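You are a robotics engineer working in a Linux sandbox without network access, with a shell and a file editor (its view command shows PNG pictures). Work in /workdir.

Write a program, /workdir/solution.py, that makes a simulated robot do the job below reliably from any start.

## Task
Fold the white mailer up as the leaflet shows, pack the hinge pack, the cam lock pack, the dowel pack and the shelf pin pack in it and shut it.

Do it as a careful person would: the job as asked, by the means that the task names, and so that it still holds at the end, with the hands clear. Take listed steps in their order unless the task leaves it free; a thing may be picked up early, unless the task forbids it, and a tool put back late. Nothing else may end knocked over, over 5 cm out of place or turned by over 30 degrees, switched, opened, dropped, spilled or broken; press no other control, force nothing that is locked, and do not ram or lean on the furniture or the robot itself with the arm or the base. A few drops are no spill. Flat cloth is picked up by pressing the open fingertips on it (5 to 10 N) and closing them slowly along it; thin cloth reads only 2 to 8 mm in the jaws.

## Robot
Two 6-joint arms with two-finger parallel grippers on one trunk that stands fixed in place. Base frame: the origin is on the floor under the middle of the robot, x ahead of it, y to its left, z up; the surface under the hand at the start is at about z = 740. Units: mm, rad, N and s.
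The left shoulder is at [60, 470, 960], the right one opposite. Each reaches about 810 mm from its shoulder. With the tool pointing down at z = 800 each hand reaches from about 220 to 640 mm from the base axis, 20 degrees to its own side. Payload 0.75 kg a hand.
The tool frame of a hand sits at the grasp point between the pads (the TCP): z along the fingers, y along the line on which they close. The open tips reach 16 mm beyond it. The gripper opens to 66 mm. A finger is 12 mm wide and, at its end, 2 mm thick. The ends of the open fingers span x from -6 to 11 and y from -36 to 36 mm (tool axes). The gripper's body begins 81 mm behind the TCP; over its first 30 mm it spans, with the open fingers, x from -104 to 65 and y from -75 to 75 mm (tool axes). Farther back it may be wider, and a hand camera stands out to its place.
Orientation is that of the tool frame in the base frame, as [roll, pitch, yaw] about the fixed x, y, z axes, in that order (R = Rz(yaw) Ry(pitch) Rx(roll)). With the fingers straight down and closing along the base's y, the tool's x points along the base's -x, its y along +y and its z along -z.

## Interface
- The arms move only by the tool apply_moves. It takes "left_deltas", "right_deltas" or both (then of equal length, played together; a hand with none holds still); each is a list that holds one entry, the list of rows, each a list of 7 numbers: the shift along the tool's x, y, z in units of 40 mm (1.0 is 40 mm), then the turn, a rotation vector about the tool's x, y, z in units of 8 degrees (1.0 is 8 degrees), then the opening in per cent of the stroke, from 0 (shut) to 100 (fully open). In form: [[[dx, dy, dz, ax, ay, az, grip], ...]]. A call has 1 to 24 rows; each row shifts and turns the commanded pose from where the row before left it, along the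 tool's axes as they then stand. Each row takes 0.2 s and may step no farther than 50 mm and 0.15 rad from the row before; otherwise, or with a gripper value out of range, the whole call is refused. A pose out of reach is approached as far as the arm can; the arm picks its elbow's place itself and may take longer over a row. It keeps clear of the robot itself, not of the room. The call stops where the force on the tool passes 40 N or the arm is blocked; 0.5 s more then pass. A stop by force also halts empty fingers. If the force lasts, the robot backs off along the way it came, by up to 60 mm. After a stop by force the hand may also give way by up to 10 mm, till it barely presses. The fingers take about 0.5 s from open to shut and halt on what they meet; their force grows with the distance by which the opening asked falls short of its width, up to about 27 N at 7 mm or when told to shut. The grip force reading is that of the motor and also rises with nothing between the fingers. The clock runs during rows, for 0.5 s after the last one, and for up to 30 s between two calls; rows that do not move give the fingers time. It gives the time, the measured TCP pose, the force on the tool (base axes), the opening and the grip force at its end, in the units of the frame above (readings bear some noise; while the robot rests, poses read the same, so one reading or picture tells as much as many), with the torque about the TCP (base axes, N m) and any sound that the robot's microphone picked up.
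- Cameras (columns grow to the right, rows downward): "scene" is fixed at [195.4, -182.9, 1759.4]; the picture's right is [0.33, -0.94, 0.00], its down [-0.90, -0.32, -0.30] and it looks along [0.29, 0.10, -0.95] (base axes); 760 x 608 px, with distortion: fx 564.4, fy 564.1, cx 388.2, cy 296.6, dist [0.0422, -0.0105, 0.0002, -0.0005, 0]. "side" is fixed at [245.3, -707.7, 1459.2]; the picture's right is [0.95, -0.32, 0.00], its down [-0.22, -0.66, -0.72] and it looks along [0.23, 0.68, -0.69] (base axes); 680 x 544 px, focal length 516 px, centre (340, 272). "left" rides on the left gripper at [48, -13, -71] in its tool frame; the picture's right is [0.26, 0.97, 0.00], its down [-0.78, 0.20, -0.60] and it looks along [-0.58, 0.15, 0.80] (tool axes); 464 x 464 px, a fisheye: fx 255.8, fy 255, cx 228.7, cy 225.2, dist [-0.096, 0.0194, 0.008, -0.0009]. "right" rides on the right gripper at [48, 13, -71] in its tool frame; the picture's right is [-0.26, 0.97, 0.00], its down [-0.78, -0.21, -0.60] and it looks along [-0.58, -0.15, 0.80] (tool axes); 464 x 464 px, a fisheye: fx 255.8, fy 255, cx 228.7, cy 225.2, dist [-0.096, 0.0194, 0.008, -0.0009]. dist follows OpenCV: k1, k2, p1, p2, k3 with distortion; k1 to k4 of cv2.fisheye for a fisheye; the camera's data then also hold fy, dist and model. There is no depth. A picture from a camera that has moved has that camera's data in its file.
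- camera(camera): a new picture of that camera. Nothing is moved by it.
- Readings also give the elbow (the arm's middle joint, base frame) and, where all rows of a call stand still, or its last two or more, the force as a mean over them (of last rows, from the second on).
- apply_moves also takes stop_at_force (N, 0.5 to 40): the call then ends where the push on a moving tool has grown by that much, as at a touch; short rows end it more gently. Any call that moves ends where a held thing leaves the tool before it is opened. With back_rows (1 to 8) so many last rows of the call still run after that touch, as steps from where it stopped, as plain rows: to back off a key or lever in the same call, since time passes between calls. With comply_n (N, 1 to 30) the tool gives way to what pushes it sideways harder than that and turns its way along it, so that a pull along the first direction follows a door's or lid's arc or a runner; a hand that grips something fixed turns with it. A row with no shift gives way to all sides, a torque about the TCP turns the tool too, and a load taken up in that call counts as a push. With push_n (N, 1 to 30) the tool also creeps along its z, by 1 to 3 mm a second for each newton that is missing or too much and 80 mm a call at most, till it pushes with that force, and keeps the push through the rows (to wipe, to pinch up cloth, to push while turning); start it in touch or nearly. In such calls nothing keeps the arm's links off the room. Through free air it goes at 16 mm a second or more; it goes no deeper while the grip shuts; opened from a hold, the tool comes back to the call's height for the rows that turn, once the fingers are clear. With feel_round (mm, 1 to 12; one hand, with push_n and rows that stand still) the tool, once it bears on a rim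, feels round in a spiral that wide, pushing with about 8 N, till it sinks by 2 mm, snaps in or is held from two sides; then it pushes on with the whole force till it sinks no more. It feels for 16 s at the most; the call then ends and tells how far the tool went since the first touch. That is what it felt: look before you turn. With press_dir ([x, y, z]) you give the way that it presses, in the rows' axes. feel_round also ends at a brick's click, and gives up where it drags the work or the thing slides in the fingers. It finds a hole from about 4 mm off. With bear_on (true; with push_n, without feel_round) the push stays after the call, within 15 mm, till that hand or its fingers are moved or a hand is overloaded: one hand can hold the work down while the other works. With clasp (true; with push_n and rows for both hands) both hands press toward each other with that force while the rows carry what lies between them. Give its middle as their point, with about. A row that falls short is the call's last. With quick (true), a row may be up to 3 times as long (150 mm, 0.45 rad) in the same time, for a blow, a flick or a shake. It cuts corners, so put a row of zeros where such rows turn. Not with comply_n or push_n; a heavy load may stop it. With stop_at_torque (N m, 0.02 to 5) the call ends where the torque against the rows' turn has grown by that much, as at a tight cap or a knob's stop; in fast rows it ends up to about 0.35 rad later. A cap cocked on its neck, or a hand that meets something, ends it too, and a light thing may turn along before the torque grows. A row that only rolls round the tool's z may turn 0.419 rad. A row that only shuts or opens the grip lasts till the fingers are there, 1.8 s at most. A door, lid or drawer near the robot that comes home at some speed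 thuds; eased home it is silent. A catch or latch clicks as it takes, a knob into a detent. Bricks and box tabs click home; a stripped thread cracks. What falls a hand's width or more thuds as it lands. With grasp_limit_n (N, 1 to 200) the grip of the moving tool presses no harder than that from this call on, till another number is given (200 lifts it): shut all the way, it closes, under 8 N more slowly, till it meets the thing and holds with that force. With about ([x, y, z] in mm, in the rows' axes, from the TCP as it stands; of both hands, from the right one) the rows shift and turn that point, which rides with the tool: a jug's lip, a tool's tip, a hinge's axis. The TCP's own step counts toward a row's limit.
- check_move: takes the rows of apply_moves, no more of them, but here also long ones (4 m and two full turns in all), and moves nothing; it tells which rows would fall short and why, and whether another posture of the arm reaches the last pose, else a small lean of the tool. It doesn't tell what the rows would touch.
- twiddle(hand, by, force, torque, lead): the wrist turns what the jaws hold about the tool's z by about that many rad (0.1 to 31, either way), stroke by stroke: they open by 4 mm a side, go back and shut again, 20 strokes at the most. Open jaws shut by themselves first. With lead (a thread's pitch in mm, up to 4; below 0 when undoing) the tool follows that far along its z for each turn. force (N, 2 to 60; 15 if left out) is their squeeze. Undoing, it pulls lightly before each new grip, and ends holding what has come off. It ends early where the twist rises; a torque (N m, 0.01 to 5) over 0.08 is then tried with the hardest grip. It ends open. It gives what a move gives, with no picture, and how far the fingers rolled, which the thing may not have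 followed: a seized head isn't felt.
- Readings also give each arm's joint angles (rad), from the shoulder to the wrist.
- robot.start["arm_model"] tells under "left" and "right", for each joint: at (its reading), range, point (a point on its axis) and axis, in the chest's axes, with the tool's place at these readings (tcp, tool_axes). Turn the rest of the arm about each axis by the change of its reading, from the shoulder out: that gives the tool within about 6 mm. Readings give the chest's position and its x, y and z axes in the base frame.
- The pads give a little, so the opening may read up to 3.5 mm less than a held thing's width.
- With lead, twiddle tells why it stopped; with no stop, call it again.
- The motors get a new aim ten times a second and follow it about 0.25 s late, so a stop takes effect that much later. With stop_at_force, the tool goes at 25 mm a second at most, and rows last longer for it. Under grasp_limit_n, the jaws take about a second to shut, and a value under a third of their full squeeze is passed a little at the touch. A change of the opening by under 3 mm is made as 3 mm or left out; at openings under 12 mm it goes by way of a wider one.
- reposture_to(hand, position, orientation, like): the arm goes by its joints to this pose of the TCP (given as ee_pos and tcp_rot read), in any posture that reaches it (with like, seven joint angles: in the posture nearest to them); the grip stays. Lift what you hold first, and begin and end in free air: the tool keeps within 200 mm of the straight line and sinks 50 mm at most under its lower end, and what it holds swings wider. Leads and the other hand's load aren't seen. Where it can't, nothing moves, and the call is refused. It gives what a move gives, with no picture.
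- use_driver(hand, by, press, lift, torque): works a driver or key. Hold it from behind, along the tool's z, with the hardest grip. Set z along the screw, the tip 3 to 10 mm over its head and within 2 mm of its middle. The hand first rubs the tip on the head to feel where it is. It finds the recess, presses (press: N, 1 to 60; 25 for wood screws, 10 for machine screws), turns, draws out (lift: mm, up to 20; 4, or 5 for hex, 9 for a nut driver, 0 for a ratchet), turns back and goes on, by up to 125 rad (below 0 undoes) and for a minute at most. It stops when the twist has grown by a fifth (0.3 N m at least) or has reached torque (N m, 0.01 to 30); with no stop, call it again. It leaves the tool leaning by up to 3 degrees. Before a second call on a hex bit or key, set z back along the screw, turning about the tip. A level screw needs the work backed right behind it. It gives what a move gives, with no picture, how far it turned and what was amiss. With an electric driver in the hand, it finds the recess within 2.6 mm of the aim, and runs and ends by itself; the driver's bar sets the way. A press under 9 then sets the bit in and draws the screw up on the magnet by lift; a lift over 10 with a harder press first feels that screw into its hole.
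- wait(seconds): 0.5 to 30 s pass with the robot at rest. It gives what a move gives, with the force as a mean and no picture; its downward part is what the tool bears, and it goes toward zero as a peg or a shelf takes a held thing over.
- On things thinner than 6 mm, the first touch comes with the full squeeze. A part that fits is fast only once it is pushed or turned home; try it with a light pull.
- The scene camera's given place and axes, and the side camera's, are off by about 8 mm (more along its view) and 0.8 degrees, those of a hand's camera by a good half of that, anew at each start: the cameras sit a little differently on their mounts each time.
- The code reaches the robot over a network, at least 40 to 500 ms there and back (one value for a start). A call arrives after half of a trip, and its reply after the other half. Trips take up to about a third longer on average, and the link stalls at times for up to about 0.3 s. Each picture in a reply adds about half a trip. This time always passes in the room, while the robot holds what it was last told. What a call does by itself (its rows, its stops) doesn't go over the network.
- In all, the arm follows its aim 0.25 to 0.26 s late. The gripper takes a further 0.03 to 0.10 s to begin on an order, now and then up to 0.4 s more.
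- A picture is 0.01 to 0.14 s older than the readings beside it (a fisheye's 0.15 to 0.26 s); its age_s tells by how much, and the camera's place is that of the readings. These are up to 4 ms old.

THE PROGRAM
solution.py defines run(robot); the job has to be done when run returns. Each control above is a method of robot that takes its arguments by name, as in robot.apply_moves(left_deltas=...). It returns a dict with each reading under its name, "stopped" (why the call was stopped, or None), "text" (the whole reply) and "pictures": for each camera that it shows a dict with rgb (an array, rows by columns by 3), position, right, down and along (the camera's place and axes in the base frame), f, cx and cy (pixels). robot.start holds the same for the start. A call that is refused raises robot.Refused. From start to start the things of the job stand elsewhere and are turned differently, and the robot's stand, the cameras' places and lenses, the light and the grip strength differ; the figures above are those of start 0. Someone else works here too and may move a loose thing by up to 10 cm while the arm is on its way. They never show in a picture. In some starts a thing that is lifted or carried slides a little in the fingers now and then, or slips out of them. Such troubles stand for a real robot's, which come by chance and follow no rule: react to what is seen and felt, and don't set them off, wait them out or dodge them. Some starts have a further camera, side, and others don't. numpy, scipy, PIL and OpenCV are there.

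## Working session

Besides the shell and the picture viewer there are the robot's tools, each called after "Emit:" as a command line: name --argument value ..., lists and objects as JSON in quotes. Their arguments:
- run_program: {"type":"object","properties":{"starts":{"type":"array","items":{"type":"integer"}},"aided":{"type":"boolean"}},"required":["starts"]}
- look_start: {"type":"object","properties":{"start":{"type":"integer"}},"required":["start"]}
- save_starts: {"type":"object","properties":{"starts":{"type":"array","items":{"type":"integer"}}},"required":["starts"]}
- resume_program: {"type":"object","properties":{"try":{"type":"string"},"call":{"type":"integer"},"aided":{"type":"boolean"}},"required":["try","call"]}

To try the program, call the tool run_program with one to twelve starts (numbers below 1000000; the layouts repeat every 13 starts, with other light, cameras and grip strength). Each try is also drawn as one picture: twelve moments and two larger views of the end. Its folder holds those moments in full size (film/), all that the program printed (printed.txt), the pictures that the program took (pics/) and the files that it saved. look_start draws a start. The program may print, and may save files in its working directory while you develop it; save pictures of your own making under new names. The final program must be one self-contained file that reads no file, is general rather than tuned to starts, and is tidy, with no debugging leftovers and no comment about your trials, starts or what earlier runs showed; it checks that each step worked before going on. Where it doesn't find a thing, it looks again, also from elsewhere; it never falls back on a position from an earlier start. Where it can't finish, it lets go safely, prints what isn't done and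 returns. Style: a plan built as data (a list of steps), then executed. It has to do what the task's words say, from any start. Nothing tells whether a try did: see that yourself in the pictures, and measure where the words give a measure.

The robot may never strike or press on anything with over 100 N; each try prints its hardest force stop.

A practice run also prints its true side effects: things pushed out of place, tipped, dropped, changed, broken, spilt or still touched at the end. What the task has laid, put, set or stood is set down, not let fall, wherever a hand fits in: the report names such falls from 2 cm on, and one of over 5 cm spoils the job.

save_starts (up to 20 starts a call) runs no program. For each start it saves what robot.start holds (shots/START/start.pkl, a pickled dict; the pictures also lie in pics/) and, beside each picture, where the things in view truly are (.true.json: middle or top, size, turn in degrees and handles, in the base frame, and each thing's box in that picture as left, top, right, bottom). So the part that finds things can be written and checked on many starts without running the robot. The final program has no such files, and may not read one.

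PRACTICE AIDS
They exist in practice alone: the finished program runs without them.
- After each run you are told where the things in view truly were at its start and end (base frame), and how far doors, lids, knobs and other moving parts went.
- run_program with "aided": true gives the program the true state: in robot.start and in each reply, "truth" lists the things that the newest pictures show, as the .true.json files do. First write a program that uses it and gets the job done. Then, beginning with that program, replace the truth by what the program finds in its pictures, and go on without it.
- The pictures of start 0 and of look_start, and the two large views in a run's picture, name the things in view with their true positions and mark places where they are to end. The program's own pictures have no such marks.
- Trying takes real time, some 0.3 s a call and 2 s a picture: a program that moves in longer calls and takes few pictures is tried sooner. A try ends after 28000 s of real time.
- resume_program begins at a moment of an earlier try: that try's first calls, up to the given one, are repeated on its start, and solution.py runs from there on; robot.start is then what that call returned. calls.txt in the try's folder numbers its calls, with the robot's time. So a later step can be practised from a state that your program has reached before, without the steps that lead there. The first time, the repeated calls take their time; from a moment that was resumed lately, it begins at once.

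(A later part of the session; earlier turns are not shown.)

```bash
cd /workdir/dev; cat steps.py
```

```text
# ---------------------------------------------------------------- folding
OTHER = {'left': 'right', 'right': 'left'}
CHISEL = np.array([(x, y, 0) for x in (-5.0, 5.0) for y in (0.0, 2.0)])
END = {'front': -1.0, 'back': 1.0}
OUT, BACK = np.array([1.0, 0, 0]), np.array([0, 1.0, 0])


def leaning(degrees, toward):
    """The direction from the finger ends to the wrist, so far from upright."""
    a = np.radians(degrees)
    return np.cos(a) * UP + np.sin(a) * unit(toward)


class Side:
    """The mailer as one hand sees it: x outward on that hand's side, y toward the lid, z above the table."""

    def __init__(self, mailer, hand):
        self.hand, self.origin = hand, np.array([mailer.x, mailer.y, TABLE])
        self.axes = rz(mailer.yaw) @ np.diag([SIDE[hand], 1.0, 1.0])

    def way(self, point, wrist, camera, grip=0.0, finger=None, pace=30.0, press=None, force=0.0):
        """Brings the finger ends, or the end of the finger on one side, to a point. With press, it is the
        corner that leads in that direction, and the hand pushes that way with the force."""
        R = aimed(-self.axes @ np.asarray(wrist, float), self.axes @ np.asarray(camera, float))
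        p, push = self.origin + self.axes @ np.asarray(point, float), np.zeros(3)
        signs = (1, -1) if finger is None else (np.sign(R[:, 1] @ self.axes @ np.asarray(finger, float)),)
        if finger is not None:
            p = p - R[:, 1] * signs[0] * grip / 2
        if press is not None:
            direction = self.axes @ unit(press)
            p = p - direction * max(np.max(CHISEL * [1, s, 1] @ R.T @ direction) for s in signs)
            push = force * direction
        return Way(p, R, grip, pace, push)

    def spatula(self, point, elevation, heading, pace=10.0, press=None, force=0.0):
        """The lower finger of the open hand, held flat."""
        wrist = leaning(90 - elevation, rz(np.radians(heading)) @ OUT)
        return self.way(point, wrist, np.cross(wrist, UP), 60.0, -UP, pace, press, force)


def on_panel(panel, folds, x, y, face=-1.0):
    """A point on a panel's outer (-1) or inner (1) face as a hand's side sees it, and the direction into the card."""
    shape = Mailer(0, 0, 0, folds)
    return shape.at((x, y, face * CARD / 2), panel) - TABLE * UP, shape.along(UP, panel)


def backed(way, distance, pace=30.0):
    """The same pose, drawn back along the fingers."""
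    return Way(way.p - distance * way.R[:, 2], way.R, way.grip, pace)


def lifted(way, height, pace=30.0):
    return Way(way.p + height * UP, way.R, way.grip, pace)


class Job:
    def __init__(self, body, mailer):
        self.body, self.mailer = body, mailer

    def side(self, hand):
        return Side(self.mailer, hand)

    def go(self, tag='', squeeze=None, **ways):
        done = self.body.move(squeeze, **ways)
        trace(self, tag, list(ways))
        return done

    def ready(self, hand):
        return self.side(hand).way((250, -30, 150), leaning(15, OUT), (0.3, -1, 0), pace=40)

    def here(self, hand):
        arm = self.body.arms[hand]
        return arm.tip(arm.aim)

    def hold(self, hand, point, wrist, camera=-BACK, force=20.0, above=10.0):
        """Pins the card to the table with the shut fingers."""
        on = self.side(hand).way((*point, CARD), wrist, camera, pace=5, press=-UP)
        now = self.here(hand)
        way_in = [backed(on, 120, 40)]
        if self.body.arms[hand].push.any():
            way_in = [now, backed(now, 10, 10), lifted(backed(now, 10), 50), lifted(on, 60)]
        self.go('hold', **{hand: way_in + [lifted(on, above), on, on._replace(push=-UP * force / 2), on._replace(push=-UP * force)]})

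    def let_go(self, hand):
        on = self.here(hand)
        self.go('let go', **{hand: [on, backed(on, 10, 10), backed(on, 120), self.ready(hand)]})


def slide_blank(job, goal):
    """Drags the flat blank along the table under the fingers of both hands."""
    start, ways = job.mailer, {}
    count = int(max(np.hypot(goal.x - start.x, goal.y - start.y), 150 * abs(goal.yaw - start.yaw)) / 8) + 1
    poses = [Mailer(*((1 - u) * np.array([start.x, start.y, start.yaw]) + u * np.array([goal.x, goal.y, goal.yaw])))
             for u in np.linspace(0, 1, count + 1)]
    for hand in HANDS:
        R = aimed((0.18, 0.2 * SIDE[hand], -1), (-1, 0, 0))
        points = np.array([pose.at((140 * SIDE[hand], -10, CARD / 2 + 1)) for pose in poses])
        drag = np.gradient(points, axis=0)
        drag *= 1.6 / np.linalg.norm(drag, axis=1, keepdims=True)
        path = [Way(p, R, 0.0, 20.0, pull - 3 * UP) for p, pull in zip(points, drag)]
        ways[hand] = [lifted(path[0], 100, 40), lifted(path[0], 10), lifted(path[0], 0, 5), path[0]._replace(push=-3 * UP), *path, path[-1], path[-1]]
    job.go('over', **{hand: path[:2] for hand, path in ways.items()})
    job.go('slide', **{hand: path[2:] for hand, path in ways.items()})
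    job.go('off', **{hand: [lifted(path[-1], 0), lifted(path[-1], 10, 10), lifted(path[-1], 100), parked(hand)] for hand, path in ways.items()})
    job.mailer = goal


def catch_ear(job, hand, wall):
    """Bends a flat ear up so that it keeps a gap beneath it: one finger presses on the wall beside it, the
    other closes on its cut edge just above the table, and the hand tilts about the first."""
    hover, end = 0.6, END[wall]

    def way(degrees, width=66.0, grip=66.0, push=0.0, pace=8.0):
        return side.way((85, 79 * end, CARD), leaning(-degrees, OUT) - 0.1 * (1 + end) * BACK, -BACK, width, -OUT, pace, -UP, push)._replace(grip=grip)

    for _ in range(5):
        side, level = job.side(hand), np.degrees((hover - CARD) / 66)
        job.go('over', **{hand: [lifted(way(level), 60, 40), lifted(way(level), 8), way(level, pace=4), way(level, push=7), way(level, push=14)]})
        if job.body.reply[hand + '_torque'] @ np.cross(side.axes @ OUT, UP) > 0:
            hover += 0.8
            job.go('off', **{hand: [way(level), lifted(way(level), 8)]})
            continue
        job.go('shut', 6, **{hand: [way(level, 62, 52, 14), *[way(level, 59, 52, 14)] * 4]})
        width = job.body.reply[hand + '_opening']
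        job.go('tilt', **{hand: [way(8, width, 52, 14, 6), way(32, width - 1, 50, 14, 12)]})
        job.go('open', 200, **{hand: [way(32, width, 58, 4), way(32, 66, 66)] + [way(32), lifted(way(16), 25, 20), lifted(way(0), 60)]})
        if fold_of(job, '%s %s ear' % (hand, wall)) > 8:
            return
        hover -= 0.6
    raise Unfinished('an ear could not be lifted off the table')


def raise_front(job, hand='left'):
    catch_ear(job, hand, 'front')
    side = job.side(hand)
    job.go('aside', **{hand: [job.ready(hand)._replace(grip=56.0)]})
    job.hold(OTHER[hand], (104, -20), leaning(25, OUT), force=15)
    job.go('under', **{hand: [side.spatula((x, -101.6, z), 35, 10, pace) for x, z, pace in (
        (175, 50, 35), (158, 9, 15), (150, 5, 6), (130, 4, 6), (76, 4, 7))]})
    job.hold(OTHER[hand], (-40, -32), leaning(30, (1, 0.5, 0)), above=25)

    def sweep(angle, pace, force):
        point, normal = on_panel('front', {'front': angle}, 76, -103.6)
        return side.spatula(point, 35, 10, pace, normal, force)

    job.go('front up', **{hand: [sweep(a, 8, 6) for a in (15, 30, 45, 60, 75, 88, 94, 94)]})
    job.go('front ease', **{hand: [sweep(75, 12, 3), sweep(55, 12, 0), sweep(40, 12, 0), backed(sweep(40, 12, 0), 90, 20), job.ready(hand)]})
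    job.let_go(OTHER[hand])
    job.mailer = job.mailer.folded({'front': 55})


def front_grip(side, angle, lean, shift=(0, 0, 0), grip=0.0, pace=8.0, force=0.0):
    """The jaws round the front wall, which stands at this angle."""
    point = on_panel('front', {'front': angle}, 24, -56.6 - 34, 0.0)[0] + shift
    return side.way(point, leaning(lean, -BACK), -OUT, grip, None, pace)._replace(push=-force * UP)


def lift_front(job, hand, length, degrees, goal=None):
    """Lifts the mailer by its front wall, so that a finger can get under its flaps. Gives the way down again."""
    side, rest = job.side(hand), job.mailer.folds['front']
    around = front_grip(side, rest - 8, 6, 3 * UP, 56.0, 12)
    job.go('around', **{hand: [lifted(around, 90, 40), around]})
    pinch = [around._replace(grip=20.0)] * 2 + [front_grip(side, rest, 6, 2 * UP, 0.0, 2), front_grip(side, 84, 6, 2 * UP, pace=3)]
    if goal is not None:
        job.mailer = Mailer(*goal, job.mailer.folds)
        side = job.side(hand)
    arc = [front_grip(side, 84, 6, (0, length * (1 - np.cos(a)), 2 + length * np.sin(a)), pace=12) for a in np.radians(np.linspace(0, degrees, 4))]
    job.go('lift', **{hand: pinch + arc[1:]})
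    off = front_grip(side, 58, 6, 6 * UP, 56.0, 6)
    return arc[-2:0:-1] + [front_grip(side, 84, 6, (0, -6, 8)), front_grip(side, 84, 6, -10 * BACK, pace=3), front_grip(side, 84, 6, -20 * BACK, 18.0, 4), off, lifted(off, 60, 20)]


def shift_mailer(job, hand, goal):
    job.go('lower', **{hand: lift_front(job, hand, 113, 8, goal) + [job.ready(hand)]})


def raise_back(job, hand='right'):
    side = job.side(hand)
    way_down = lift_front(job, OTHER[hand], 334, 22)
    job.go('under', **{hand: [side.spatula((x, y, z), 33, 12, pace) for x, y, z, pace in (
        (140, 250, 70, 40), (105, 240, 6, 15), (62, 234, 4, 8))]})
    look(job, 'side')
    job.go('lower', **{OTHER[hand]: way_down})
    job.hold(OTHER[hand], (0, -20), leaning(24, (1, -0.7, 0)), BACK, 24)

    def sweep(angle, pace, force):
        point, normal = on_panel('lid', {'back': angle, 'lid': 4.5 * force}, 62, 236)
        return side.spatula(point, np.interp(angle, (5, 60), (33, 15)), np.interp(angle, (10, 80), (12, 25)), pace, normal, force)

    for part in ((10, 20, 30), (45, 60), (75, 90), (96,), (101,)):
        job.go('back up', **{hand: [sweep(a, 16, 2.2) for a in part]})
    look(job, 'side')
    job.go('back ease', **{hand: [sweep(a, 25, 0) for a in (90, 75, 60, 45)] + [backed(sweep(45, 20, 0), 90, 20), job.ready(hand)]})
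    job.let_go(OTHER[hand])
    job.mailer = job.mailer.folded({'back': 49})


def turn_ear(job, hand, wall):
    side, end, name, ways = job.side(hand), END[wall], 'right %s ear' % wall, []
    for angle in (0, 22, 45, 70, 95, 115, 135):
        point, normal = on_panel(name, {wall: job.mailer.folds[wall] + 5, name: angle}, 95 + 40, end * (56.6 + 22))
        ways.append(side.way(point, leaning(np.interp(angle, (30, 120), (38, 25)), OUT), -OUT, pace=9, press=normal, force=2.0))
    behind = side.way((138, 114 * end, 18), leaning(38, OUT), -OUT, pace=20)
    job.go('ear in', **{hand: [backed(behind, 90, 40), behind, *ways]})
    job.go('ear back', **{hand: [way._replace(pace=16, push=np.zeros(3)) for way in ways[-2:1:-1]] + [backed(ways[2], 80)]})
    job.mailer = job.mailer.folded({'%s %s ear' % (hand, wall): 65})


def turn_ears(job, hand):
    job.hold(OTHER[hand], (20, 0), leaning(10, OUT), -OUT, 15)
    for wall in ('front', 'back'):
        turn_ear(job, hand, wall)
    job.go('away', **{hand: [job.ready(hand)]})
    job.let_go(OTHER[hand])


def raise_side(job, hand):
    side = job.side(hand)
    way_down = lift_front(job, OTHER[hand], 113, 20)
    job.go('under', **{hand: [side.spatula((x, -10, z), 33, 0, pace) for x, z, pace in ((260, 70, 40), (240, 7, 15), (200, 5, 8))]})
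    job.go('lower', **{OTHER[hand]: way_down})
    look(job, 'side')
    job.hold(OTHER[hand], (25, 0), leaning(5, OUT), -OUT, above=15)

    def sweep(angle, pace, force):
        point, normal = on_panel('right outer', {'right outer': angle}, 200, -10)
        return side.spatula(point, 33, 0, pace, normal, force)

    for part in ((15, 30), (45, 60), (75, 90), (105,)):
        job.go('side up', **{hand: [sweep(a, 12, 3) for a in part]})
    look(job, 'side')
    job.go('side ease', **{hand: [sweep(a, 20, 0) for a in (90, 75, 60, 50)] + [backed(sweep(50, 20, 0), 40, 20), job.ready(hand)]})
    job.let_go(OTHER[hand])
    job.mailer = job.mailer.folded({hand + ' outer': 60})
```

```bash
cd /workdir/dev; cat motion.py; cat mailer.py
```

```text
# ---------------------------------------------------------------- moving
from collections import namedtuple

TIP = np.array([2.8, 0.0, 16.0])
DOWN = np.diag([-1.0, 1.0, -1.0])
UP = np.array([0, 0, 1.0])
STIFFNESS = np.array([75.0, 250, 220, 25, 85, 15])
FRICTION = np.array([0.15, 0.95, 0.75, 0.04, 0.12, 0.06])
SOFTNESS = np.array([[0, 2.5, 2.6, 8, 14, 0], [3.5, 10.5, 7.7, 3.5, 2.5, 5.5]]).T / 1000
SOFTNESS_SPREAD = np.array([[1, 1, 1, 6, 8, 1], [1, 2.5, 2, 2, 1, 3]]).T / 1000

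# A way point: the middle of the finger ends, the tool's axes, the opening in mm, mm per row to get there,
# and the force (N) with which the fingers push on what they touch there.
Way = namedtuple('Way', 'p R grip pace push', defaults=(None, 30.0, (0.0, 0.0, 0.0)))


class Unfinished(Exception):
    """The job cannot go on."""


class Arm:
    """One arm, with what has been learnt about the errors of its readings and the softness of its joints."""

    def __init__(self, hand, start):
        self.hand = hand
        tool, view = pose_of(start, hand), View(start['pictures'][hand])
        self.given_mount = tool[1].T @ (view.p - tool[0]), tool[1].T @ view.R
        self.errors = np.zeros(18)
        self.command = tool
        self.reading = self.aim = joints_of(start, hand)
        self.drag, self.trim, self.push = np.zeros(6), np.zeros(6), np.zeros(3)
        self.softness, self.rests = SOFTNESS.copy(), []
        self.grip, self.lost = 66.0, True

    def tool(self, q, errors=None):
        e = self.errors if errors is None else errors
        p, R = fk(self.hand, q + e[:6])
        lean, base = rexp(e[9:12]), shoulder(self.hand)
        return lean @ (p - base) + base + e[6:9], lean @ R

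    def mount(self, errors=None):
        return nudged(self.given_mount, (self.errors if errors is None else errors)[12:])

    def camera(self, q, errors=None):
        (p, R), (m, M) = self.tool(q, errors), self.mount(errors)
        return p + R @ m, R @ M

    def tip(self, q=None):
        p, R = self.tool(self.reading if q is None else q)
        return Way(p + R @ TIP, R, self.grip)

    def joints(self, p, R):
        lean, base = rexp(self.errors[9:12]), shoulder(self.hand)
        return ik(self.hand, lean.T @ (p - R @ TIP - base - self.errors[6:9]) + base, lean.T @ R) - self.errors[:6]

    def room(self, p, R):
        """The smallest distance (rad) of any joint from its stop or of the wrist from lying straight."""
        q = self.joints(p, R)
        if np.linalg.norm(self.tip(q).p - p) > 0.5:
            return -1.0
        return min(np.min(q - Q_LOW), np.min(Q_HIGH - q), q[4] - 0.15)

    def learn_softness(self):
        """From a rest in free air: how far each joint sags under load and lags behind its command."""
        self.rests.append((weight_torques(self.hand, self.reading), -self.drag, self.reading - ik(self.hand, *self.command)))
        load, lag, miss = np.transpose(self.rests, (1, 2, 0))
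        for j in range(6):
            rows = np.vstack([np.column_stack([load[j], lag[j]]) / 0.002, np.diag(1 / SOFTNESS_SPREAD[j])])
            self.softness[j] = np.linalg.lstsq(rows, np.r_[miss[j] / 0.002, SOFTNESS[j] / SOFTNESS_SPREAD[j]], rcond=None)[0]

    def restart(self):
        """After a stop the command is only known roughly, from where the arm has sagged to."""
        self.command = fk(self.hand, self.reading - self.softness[:, 0] * weight_torques(self.hand, self.reading))
        self.aim, self.drag, self.push, self.lost = self.reading, np.zeros(6), np.zeros(3), True

    def track(self, ways):
        """Joint angles, opening and push for each row along the way points. The wrist turns as its joints allow."""
        rows, last = [], self.tip(self.aim)._replace(push=self.push)
        for way in ways:
            grip = last.grip if way.grip is None else way.grip
            q0, q1 = self.joints(last.p, last.R), self.joints(way.p, way.R)
            turn = max(np.linalg.norm(rlog(last.R.T @ way.R)), 0.9 * np.max(np.abs(q1 - q0)[3:]))
            count = int(np.ceil(max(np.linalg.norm(way.p - last.p), 300 * turn, 1e-3) / way.pace))
            for u in np.arange(1, count + 1) / count:
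                rows.append((self.joints(last.p + u * (way.p - last.p), self.tool(q0 + u * (q1 - q0))[1]), grip,
                             (1 - u) * np.asarray(last.push) + u * np.asarray(way.push)))
            last = way._replace(grip=grip)
        return rows

    def row(self, q, grip, push):
        """The interface's row toward these joint angles, led by as much as weight, friction and push take away."""
        self.drag = np.clip(self.drag + (q - self.aim) / 0.0012, -1, 1)
        self.aim, self.grip, self.push = q, grip, push
        points, axes, p, R = chain(self.hand, q)
        torques = np.cross(axes, p + R @ TIP - points) @ push / 1000 + FRICTION * self.drag
        slack = np.maximum(self.softness[:, 1] - FRICTION / STIFFNESS, 0)
        lead = (torques / STIFFNESS + slack * np.clip(torques / FRICTION, -1, 1) + self.trim
                - self.softness[:, 0] * weight_torques(self.hand, q))
        p, R = fk(self.hand, np.clip(q + lead, Q_LOW, Q_HIGH))
        p0, R0 = self.command
        shift, turn = R0.T @ (p - p0), rlog(R0.T @ R)
        shift, turn = shift * min(1, 49 / (np.linalg.norm(shift) + 1e-9)), turn * min(1, 0.148 / (np.linalg.norm(turn) + 1e-9))
        self.command = p0 + R0 @ shift, R0 @ rexp(turn)
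        return [float(v) for v in (*(shift / 40), *(np.degrees(turn) / 8), np.clip(grip / 0.66, 0, 100))]


class Body:
    """Both arms and the cameras."""

    def __init__(self, robot):
        self.robot, self.reply = robot, robot.start
        self.arms = {hand: Arm(hand, robot.start) for hand in HANDS}
        self.fixed = {name: None for name in ('scene', 'side') if name in robot.start['pictures']}
        self.heard = ''

    def note(self, reply):
        self.reply = reply
        self.heard += ' '.join(line for line in reply['text'].splitlines() if 'sound' in line.lower() or 'heard' in line.lower())
        for hand, arm in self.arms.items():
            arm.reading = joints_of(reply, hand)

    def reposture(self, hand, q):
        """Goes by the joints, which also makes the commanded pose known."""
        arm = self.arms[hand]
        p, R = fk(hand, q)
        self.note(self.robot.reposture_to(hand=hand, position=p.tolist(), like=np.insert(q, 2, 0.0).tolist(),
                                          orientation=Rot.from_matrix(R).as_euler('xyz').tolist()))
        arm.command, arm.aim, arm.drag, arm.lost = (p, R), q, np.zeros(6), False

    def play(self, tracks, **options):
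        count = max(len(track) for track in tracks.values())
        for first in range(0, count, 24):
            rows = {}
            for hand, track in tracks.items():
                rows[hand + '_deltas'] = [[self.arms[hand].row(*track[min(i, len(track) - 1)])
                                           for i in range(first, min(first + 24, count))]]
            self.note(self.robot.apply_moves(**rows, **options))
            if self.reply['stopped']:
                for arm in self.arms.values():
                    arm.restart()
                return False
        return True

    def move(self, squeeze=None, **ways):
        options = {} if squeeze is None else {'grasp_limit_n': squeeze}
        return self.play({hand: self.arms[hand].track(path) for hand, path in ways.items()}, **options)

    def settle(self, *hands, within=1.0, tries=3):
        """Works free hands onto their aims."""
        for _ in range(tries):
            tracks = {}
            for hand in hands:
                arm = self.arms[hand]
                miss = arm.aim - arm.reading
                if np.linalg.norm(arm.tip().p - arm.tip(arm.aim).p) > within:
                    arm.trim = np.clip(arm.trim + 0.6 * miss * (np.abs(arm.drag) > 0.9), -0.02, 0.02)
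                    tracks[hand] = [(arm.aim, arm.grip, arm.push)]
                    arm.drag = np.where(np.abs(miss) > 0.001, np.sign(miss), 0.0)
            if not tracks:
                return
            self.play(tracks)

    def look(self, camera):
        picture = self.robot.camera(camera=camera)['pictures'][camera]
        if camera in self.arms:
            return View(picture, self.arms[camera].camera(self.arms[camera].reading))
        return View(picture, self.fixed[camera])


def aimed(toward, camera_side):
    """Tool axes with the fingers along one direction and the hand camera (tool x) toward another."""
    z = unit(toward)
    x = unit(np.asarray(camera_side, float) - z * np.dot(camera_side, z))
    return np.column_stack([x, np.cross(z, x), z])
# ---------------------------------------------------------------- the mailer
# Blank coordinates: origin in the middle of the bottom, x to the right, y toward the lid, z up
# from the card's middle plane. Only the right half is listed; the left one is its mirror image.

TABLE = 740.0
CARD = 2.8
HALF_OUTLINE = np.array([
    (0, -104.5), (5.5, -106), (9.3, -110), (10.5, -115), (95, -115), (95, -113.5), (122, -111),
    (147, -97.5), (147, -62), (144, -59.5), (147, -57.5), (157.5, -57.5), (157.5, -54), (221, -50.5),
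    (221, 50.5), (157.5, 54), (157.5, 57.5), (147, 57.5), (144, 59.5), (147, 62), (147, 97.5),
    (122, 111), (97, 113.5), (97, 119), (108, 125), (122, 141), (137, 166), (137, 201), (88, 218.5),
    (88, 225), (82.5, 225), (82.5, 255), (80, 266), (71, 274.5), (60, 277), (0, 277)], float)
SLOTS = [np.array([(88.7, y - 11.7), (88.7, y + 11.7), (93.3, y + 11.7), (93.3, y - 11.7), (88.7, y - 11.7)])
         for y in (-30, 30)]


def mirrored(half):
    return list(half) + [(-x, y) for x, y in half[::-1]]


def make_panels():
    """name: (parent, point on the crease, direction away from the crease, corners)."""
    panels = {
        'bottom': (None, (0, 0), (0, 1), mirrored([(98.2, -56.6), (98.2, 56.6)])),
        'front': ('bottom', (0, -56.6), (0, -1), mirrored([(95, -115), (95, -56.6)])),
        'back': ('bottom', (0, 56.6), (0, 1), mirrored([(95, 56.6), (95, 115.3)])),
        'lid': ('back', (0, 115.3), (0, 1), mirrored([(87.5, 115.3), (87.5, 225.5)])),
        'flap': ('lid', (0, 225.5), (0, 1), mirrored([(82.5, 225.5), (82.5, 255), (80, 266), (71, 274.5), (60, 277)])),
    }
    for side, s in (('left', -1), ('right', 1)):
        for name, parent, x, corners in (
                ('front ear', 'front', 95, [(95, -113.5), (122, -111), (147, -97.5), (147, -62), (144, -59.5), (95, -58.5)]),
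                ('back ear', 'back', 95, [(95, 58.5), (144, 59.5), (147, 62), (147, 97.5), (122, 111), (95, 113.5)]),
                ('outer', 'bottom', 98.2, [(98.2, -57.5), (157.5, -57.5), (157.5, 57.5), (98.2, 57.5)]),
                ('top', side + ' outer', 157.5, [(157.5, -54), (164.4, -53.6), (164.4, 53.6), (157.5, 54)]),
                ('inner', side + ' top', 164.4, [(164.4, -53.6), (221, -50.5), (221, 50.5), (164.4, 53.6)]),
                ('wing', 'lid', 87.5, [(87.5, 117), (97, 119), (108, 125), (122, 141), (137, 166), (137, 201), (87.5, 218.5)])):
            panels[side + ' ' + name] = (parent, (s * x, 0), (s, 0), [(s * u, v) for u, v in corners[::s]])
    return panels


PANELS = make_panels()


class Mailer:
    """Where the mailer lies and how far each crease is folded (degrees)."""

    def __init__(self, x, y, yaw, folds=None):
        self.x, self.y, self.yaw = x, y, yaw
        self.folds = dict.fromkeys(PANELS, 0.0)
        self.folds.update(folds or {})

    def folded(self, folds):
        return Mailer(self.x, self.y, self.yaw, {**self.folds, **folds})

    def frame(self, panel='bottom'):
        """Shift and turn that take blank coordinates on that panel to the room."""
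        parent, (u, v), (du, dv), _ = PANELS[panel]
        if parent is None:
            return np.array([self.x, self.y, TABLE + CARD / 2]), rz(self.yaw)
        p, R = self.frame(parent)
        turn = rexp(np.radians(self.folds[panel]) * np.array([dv, -du, 0.0]))
        crease = np.array([u, v, 0.0])
        return p + R @ (crease - turn @ crease), R @ turn

    def at(self, point, panel='bottom'):
        p, R = self.frame(panel)
        return p + np.asarray(point, float) @ R.T

    def along(self, direction, panel='bottom'):
        return np.asarray(direction, float) @ self.frame(panel)[1].T


def outline_samples(step=5.0):
    """Points along the flat blank's cut edges, with their outward normals."""
    points, normals = [], []
    for line in [HALF_OUTLINE] + SLOTS:
        for a, b in zip(line[:-1], line[1:]):
            length = np.linalg.norm(b - a)
            if length < 5:
                continue
            t = (b - a) / length
            for u in np.linspace(0, length, max(1, int((length - 3) / step)) + 2)[1:-1]:
                for s in (1, -1):
                    points.append([s * (a[0] + t[0] * u), a[1] + t[1] * u, CARD / 2])
                    normals.append([s * t[1], -t[0], 0])
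    return np.array(points), np.array(normals)
```

```bash
cd /workdir/dev; cat devrt.py; cat build.py; cat exp18.py; cat dry.py; cat ../tmp/d1.py; cat show.py
```

```text
# development runtime (not part of the final program)
import pickle, base64, time, zlib
np.set_printoptions(suppress=True,precision=1,linewidth=200)
class Spy:
    def __init__(s,robot,n=0): s.r=robot; s.n=n; s.start=robot.start; s.Refused=robot.Refused; s.pics=[]; s.truth={}; s.body=None; s.tag=''
    def __getattr__(s,k):
        f=getattr(s.r,k)
        def g(**a):
            r=f(**a); s.n+=1
            if r.get('truth') is not None: s.truth={t['name'].replace('white mailer ',''):t for t in r['truth']}
            if k=='camera' and s.body is not None:
                c=a['camera']; b=s.body
                s.pics.append(dict(n=s.n,tag=s.tag,cam=c,pic=r['pictures'][c],truth=s.truth,pose=b.arms[c].camera(b.arms[c].reading) if c in HANDS else b.fixed[c],
                    tips={h:tuple(b.arms[h].tip()) for h in HANDS},open={h:b.reply[h+'_opening'] for h in HANDS}))
            elif k!='camera' and k!='check_move':
                known=('time','left','right','chest','stops so far')
                extra=[l for l in r['text'].splitlines() if not l.startswith(known)]
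                if extra: print('   [%d]'%s.n,extra)
            return r
        return g
def ckpt(spy,name,**st):
    b=st['body']; r,rep=b.robot,b.reply; b.robot=None; b.reply={k:v for k,v in rep.items() if k not in('pictures','truth')}
    enc={k:v for k,v in st.items()}
    pickle.dump(dict(n=spy.n,state=flat(enc)),open('ck_%s.pkl'%name,'wb')); b.robot,b.reply=r,rep
    print('CKPT',name,spy.n)
def flat(o):
    if isinstance(o,Way): return ('@Way',[flat(v) for v in o])
    if isinstance(o,dict): return {k:flat(v) for k,v in o.items()}
    if isinstance(o,list): return [flat(v) for v in o]
    if type(o).__name__ in('Body','Arm','Mailer','Job','Pack'): return ('@'+type(o).__name__,flat(o.__dict__))
    return o
def unflat(o):
    if isinstance(o,tuple) and len(o)==2 and isinstance(o[0],str) and o[0][0]=='@':
        C=globals()[o[0][1:]]
        if C is Way: return Way(*[unflat(v) for v in o[1]])
        x=C.__new__(C); x.__dict__.update(unflat(o[1])); return x
    if isinstance(o,dict): return {k:unflat(v) for k,v in o.items()}
    if isinstance(o,list): return [unflat(v) for v in o]
    return o
def begin(robot):
    if RESUME:
        c=pickle.loads(zlib.decompress(base64.b64decode(RESUME))); spy=Spy(robot,c['n']); st=unflat(c['state']); st['body'].robot=spy
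    else:
        spy=Spy(robot); st=dict(body=Body(spy))
    spy.body=st["body"]; SPY[0]=spy; return spy,st
def finish(spy): pickle.dump(spy.pics,open('pics.pkl','wb'))
def tr(spy,*names):
    T=spy.truth; m=T.get('white mailer')
    return (('M%s %s t%s '%(m['centre'],m['yaw'],m['tilt'])) if m else '')+' '.join('%s=%.0f'%(''.join(w[0] for w in k.split()) if k not in('lid',) else k,t['now']) for k,t in sorted(T.items()) if 'now' in t and (abs(t['now'])>0.6))
def rep(spy,b,M,tag,hands=HANDS):
    p,R=M.frame(); s=''
    for h in hands:
        a=b.arms[h]; t=a.tip().p
        s+=' | %s %s e%s F%s o%.0f'%(h[0],R.T@(t-p)+[0,0,CARD/2],R.T@(t-a.tip(a.aim).p),R.T@np.array(b.reply[h+'_ft_force']),b.reply[h+'_opening'])
    print('%d %s%s  %s'%(spy.n,tag,s,tr(spy)))
def snap(spy,b,tag,*cams):
    spy.tag=tag
    return [b.look(c) for c in cams if c in HANDS or c in b.fixed]
SPY=[None]
def trace(job,tag,hands): rep(SPY[0],job.body,job.mailer,tag,hands)
def look(job,*cams): return snap(SPY[0],job.body,'',*cams)
def true_pose(job):
    m=SPY[0].truth.get('white mailer')
    if m:
        M=job.mailer; T=Mailer(m['centre'][0],m['centre'][1],np.radians(m['yaw']),M.folds)
        if np.hypot(T.x-M.x,T.y-M.y)>1.2 or abs(T.yaw-M.yaw)>0.012: job.mailer=T
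def overview(job,tag):
    job.body.move(**{h:[parked(h)] for h in HANDS}); snap(SPY[0],job.body,tag,'side','scene'); true_pose(job); print(tag,tr(SPY[0]))
    job.body.move(**{h:[job.ready(h)] for h in HANDS})
def fold_of(job,name):
    if name not in SPY[0].truth: look(job,name.split()[0])
    return SPY[0].truth[name]['now']
import sys,pickle,base64,zlib,glob
# usage: build.py exp.py [run ckpt]
D='/workdir/dev/'
mods=['kin','cam','mailer','vision','motion','calib']+[m for m in('track','packs','steps') if glob.glob(D+m+'.py')]+['devrt']
res=None
if len(sys.argv)>2:
    f=glob.glob(f'/workdir/runs/{sys.argv[2]}*/ck_{sys.argv[3]}.pkl'); assert len(f)==1,f
    raw=open(f[0],'rb').read(); res=base64.b64encode(zlib.compress(raw)).decode(); print('resume',f[0].split('/')[-2],'call',pickle.loads(raw)['n'])
src=''.join(open(D+m+'.py').read()+'\n' for m in mods)+f'RESUME={res!r}\n'+open(D+sys.argv[1]).read()
compile(src,'s','exec'); open('/workdir/solution.py','w').write(src)
def run(robot):
    spy,st=begin(robot); b=st['body']; job=Job(b,st['M'].folded({'front':54,'back':46}))
    try:
        turn_ears(job,'left'); look(job,'left'); true_pose(job); turn_ears(job,'right')
        overview(job,'ears'); ckpt(spy,'ears',body=b,M=job.mailer)
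        raise_side(job,'left'); overview(job,'lside'); ckpt(spy,'lside',body=b,M=job.mailer)
    finally: finish(spy)
exec(open('/workdir/dev/base.py').read())
for f in ('track','packs','steps'):
    if os.path.exists(f'/workdir/dev/{f}.py'): exec(open(f'/workdir/dev/{f}.py').read())
def _box(x,y,z,n=4): return np.stack(np.meshgrid(np.linspace(*x,n),np.linspace(*y,n+1),np.linspace(*z,3)),-1).reshape(-1,3)
BODY=np.vstack([_box((-30,30),(-77,77),(-105,-81),5),_box((-104,-55),(-23,23),(-130,-82)),_box((30,65),(-28,28),(-100,-60)),_box((-30,30),(-30,30),(-200,-105))])
def fingers(g):
    out=[]
    for z in np.linspace(16,-81,14):
        x0=np.interp(-z,(-16,53,81),(-2.3,-26,-28)); x1=np.interp(-z,(-16,39,52,81),(8,20,27,28)); y0=np.interp(-z,(-16,0,55),(0,0,7)); y1=np.interp(-z,(-16,39,81),(2,25,35))
        out+=[(x,s*(g/2+y),z) for x in (x0,(x0+x1)/2,x1) for y in (y0,y1) for s in (1,-1)]
    return np.array(out)
def hand_points(arm,q,g):
    p,R=arm.tool(q); P,_,_,_=chain(arm.hand,q)
    return p+fingers(g)@R.T,p+BODY@R.T,np.linspace(P[3],P[2],8)
def panel_gap(M,pts):
    best=(1e9,"")
    for n,(par,_,_,c) in PANELS.items():
        if M.frame(n)[1][2,2]>0.999 and abs(M.frame(n)[0][2]-741.4)<0.5: continue
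        p,R=M.frame(n); l=(pts-p)@R; poly=np.array(c,np.float32); near=np.abs(l[:,2])<40
        for u in l[near]:
            d=np.hypot(max(0,-cv2.pointPolygonTest(poly,(float(u[0]),float(u[1])),True)),u[2])
            if d<best[0]: best=(d,n)
    return best
class DryBody(Body):
    def __init__(s):
        S=pickle.load(open('/workdir/shots/4/start.pkl','rb')); s.arms={h:Arm(h,S) for h in HANDS}; s.log=[]; s.reply=S; s.fixed={}; s.heard=''
        for h,a in s.arms.items(): a.aim=a.reading=a.joints(*parked(h)[:2]); a.command=fk(h,a.aim)
    def play(s,tracks,**k):
        n=max(map(len,tracks.values()))
        for i in range(n):
            step=0
            for h,t in tracks.items():
                a=s.arms[h]; q,g,pu=t[min(i,len(t)-1)]; step=max(step,np.abs(q-a.aim).max()); a.aim=a.reading=q; a.grip=g; a.push=pu
            s.log.append(({h:(a.aim,a.grip) for h,a in s.arms.items()},step))
        return True
    def settle(s,*a,**k): pass
ROWS=[0]
_track=Arm.track
def track(self,ways):
    for w in ways:
        if self.room(w.p,w.R)<0: print('   UNREACHABLE',self.hand,w.p.round(),self.joints(w.p,w.R))
    return _track(self,ways)
Arm.track=track
def trace(job,tag,hands):
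    b=job.body; room=tab=plat=hh=1e9; mg=(1e9,''); fg=(1e9,''); st=0; jr=0
    for state,step in b.log:
        pts={h:hand_points(b.arms[h],*state[h]) for h in HANDS}; st=max(st,step)
        for h in hands:
            q=state[h][0]; m=np.minimum(q-Q_LOW,Q_HIGH-q); m[4]=min(m[4],q[4])
            if m.min()<room: room,jr=m.min(),m.argmin()
            F,B,A=pts[h]; tab=min(tab,B[:,2].min()-740,A[:,2].min()-785); al=np.vstack([F,B])
            plat=min(plat,np.max([al[:,0]-180,al[:,2]-840],0).min(),np.max([A[:,0]-180,A[:,2]-840],0).min()-45)
            mg=min(mg,panel_gap(job.mailer,B)); fg=min(fg,panel_gap(job.mailer,F))
        L,R=(np.vstack(pts[h][:2]) for h in HANDS); hh=min(hh,np.linalg.norm(L[:,None]-R[None],axis=2).min())
    ROWS[0]+=len(b.log)
    print('%-12s %s rows %3d room %.2f(j%d) step %.2f table %3.0f plat %3.0f hands %3.0f body %s fingers %s'%(tag,'+'.join(h[0] for h in hands),len(b.log),room,jr,st,tab,plat,hh,
          '%.0f %s'%mg if mg[0]<30 else '-','%.0f %s'%fg if fg[0]<12 else '-')); b.log=[]
def look(*a): pass
def gaps(M,pts,names):
    out={}
    for n in names:
        best=99; p,R=M.frame(n); l=(pts-p)@R; poly=np.array(PANELS[n][3],float); a=poly; e=np.roll(poly,-1,0)-poly
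        u=l[:,None,:2]-a; t=np.clip((u*e).sum(2)/(e*e).sum(1),0,1); d=np.linalg.norm(u-t[...,None]*e,axis=2).min(1)
        cr=e[:,0]*u[...,1]-e[:,1]*u[...,0]
        y0=a[:,1]; y1=y0+e[:,1]; ins=(((y0>l[:,1:2])!=(y1>l[:,1:2]))&(l[:,0:1]<a[:,0]+(l[:,1:2]-y0)*e[:,0]/np.where(e[:,1]==0,1e-9,e[:,1]))).sum(1)%2==1
        out[n]=np.hypot(np.where(ins,0,d),l[:,2]).min()-1.4
    return out
def judge(arm,way,M,names,skip=12):
    q=arm.joints(way.p,way.R); F,B,A=hand_points(arm,q,way.grip); F=F[(F-way.p)@way.R[:,2]<-skip]
    f,b=gaps(M,F,names),gaps(M,B,names); kf,kb=min(f,key=f.get),min(b,key=b.get)
    return dict(room=arm.room(way.p,way.R),q=q,tab=min(B[:,2].min(),F[:,2].min()+8)-740,f=f[kf],kf=kf,b=b[kb],kb=kb)
def js(j): return 'room %.2f q%s tab %.0f fing %.0f %s body %.0f %s'%(j['room'],j['q'][3:].round(1),j['tab'],j['f'],j['kf'],j['b'],j['kb'])
from scipy.optimize import minimize
def dense(g,s,skip):
    out=[]
    for z in np.arange(16-skip,-81,-3.):
        x0=np.interp(-z,(-16,53,81),(-2.3,-26,-28)); x1=np.interp(-z,(-16,39,52,81),(8,20,27,28)); y0=np.interp(-z,(-16,0,55),(0,0,7)); y1=np.interp(-z,(-16,39,81),(2,25,35))
        out+=[(x,s*(g/2+y),z) for x in np.linspace(x0,x1,5) for y in (y0,y1)]
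    return np.array(out)
B2=np.vstack([_box((-30,30),(-77,77),(-105,-81),14),_box((-104,-55),(-23,23),(-130,-82),6),_box((30,65),(-28,28),(-100,-60),6),_box((-30,30),(-30,30),(-200,-105))])
def clear(arm,w,M,names=None,skip=12):
    names=names or [n for n in PANELS if M.frame(n)[1][2,2]<0.999 or abs(M.frame(n)[0][2]-741.4)>0.5]
    p=w.p-w.R@TIP; F=p+np.vstack([dense(w.grip,1,skip),dense(w.grip,-1,skip)])@w.R.T; B=p+B2@w.R.T; q=arm.joints(w.p,w.R); A=hand_points(arm,q,0)[2]
    f,b=gaps(M,F,names),gaps(M,B,names); kf,kb=min(f,key=f.get),min(b,key=b.get); al=np.vstack([F,B])
    return dict(fing=f[kf],body=b[kb],tab=min(B[:,2].min()-743,A[:,2].min()-785),room=40*arm.room(w.p,w.R),
                plat=min(np.max([al[:,0]-180,al[:,2]-840],0).min(),np.max([A[:,0]-180,A[:,2]-840],0).min()-45)),kf+'/'+kb+' q%s'%q.round(1)
def tune(arm,cases,x,steps,want=None,keep=0.005,extra=None,skip=12):
    """cases: list of (label, mailer, x -> way)"""
    want={**dict(fing=8,body=18,tab=16,room=14,plat=18),**(want or {})}; x=np.array(x,float)
    for label,M,fn in cases:
        x0=x.copy()
        def cost(x):
            d=clear(arm,fn(x),M,skip=skip)[0]; return sum(max(0,want[k]-v)**2 for k,v in d.items())+keep*np.sum(((x-x0)*6/np.array(steps))**2)+(extra(x) if extra else 0)
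        x=minimize(cost,x,method='Nelder-Mead',options=dict(maxfev=160,initial_simplex=np.vstack([x,x+np.diag(steps)]))).x
        d,s=clear(arm,fn(x),M,skip=skip); print(label,x.round(),{k:round(v) for k,v in d.items()},s)
def ckpt(*a,**k): pass
SPY=[0]
def fold_of(*a): return 14
exec(open('/workdir/dev/dry.py').read())
job=Job(DryBody(),Mailer(360,-5,np.radians(-102),{'front':55,'back':49,'left front ear':22}))
job.body.reply=dict(left_torque=np.zeros(3),right_torque=np.zeros(3),left_opening=60,right_opening=60)
job.go('rdy',**{h:[job.ready(h)] for h in HANDS})
shift_mailer(job,'left',(370,0,np.radians(-90)))
turn_ears(job,'left'); turn_ears(job,'right'); raise_side(job,'left'); raise_side(job,'right')
# usage: show.py run [first last] [w] -> tmp/s.png ; fixed cameras are cropped round the mailer
import sys,glob,pickle
exec(open('/workdir/dev/base.py').read())
P=pickle.load(open(glob.glob(f'/workdir/runs/{sys.argv[1]}*/pics.pkl')[0],'rb'))
a=int(sys.argv[2]) if len(sys.argv)>2 else 0; b=int(sys.argv[3]) if len(sys.argv)>3 else 10**6
P=[p for p in P if a<=p['n']<=b]; w=int(sys.argv[4]) if len(sys.argv)>4 else 400
def crop(p):
    im=p['pic']['rgb']
    if p['cam'] in HANDS: return im
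    u,v=View(p['pic']).project(np.array([370,0,800.])); h=130
    return cv2.getRectSubPix(im,(2*h,2*h),(float(u),float(v)))
sheet([crop(p) for p in P],min(len(P),max(1,1600//w)),'/workdir/tmp/s.png',w,['%d %s %s'%(p['n'],p['tag'],p['cam']) for p in P]); print(len(P))
```

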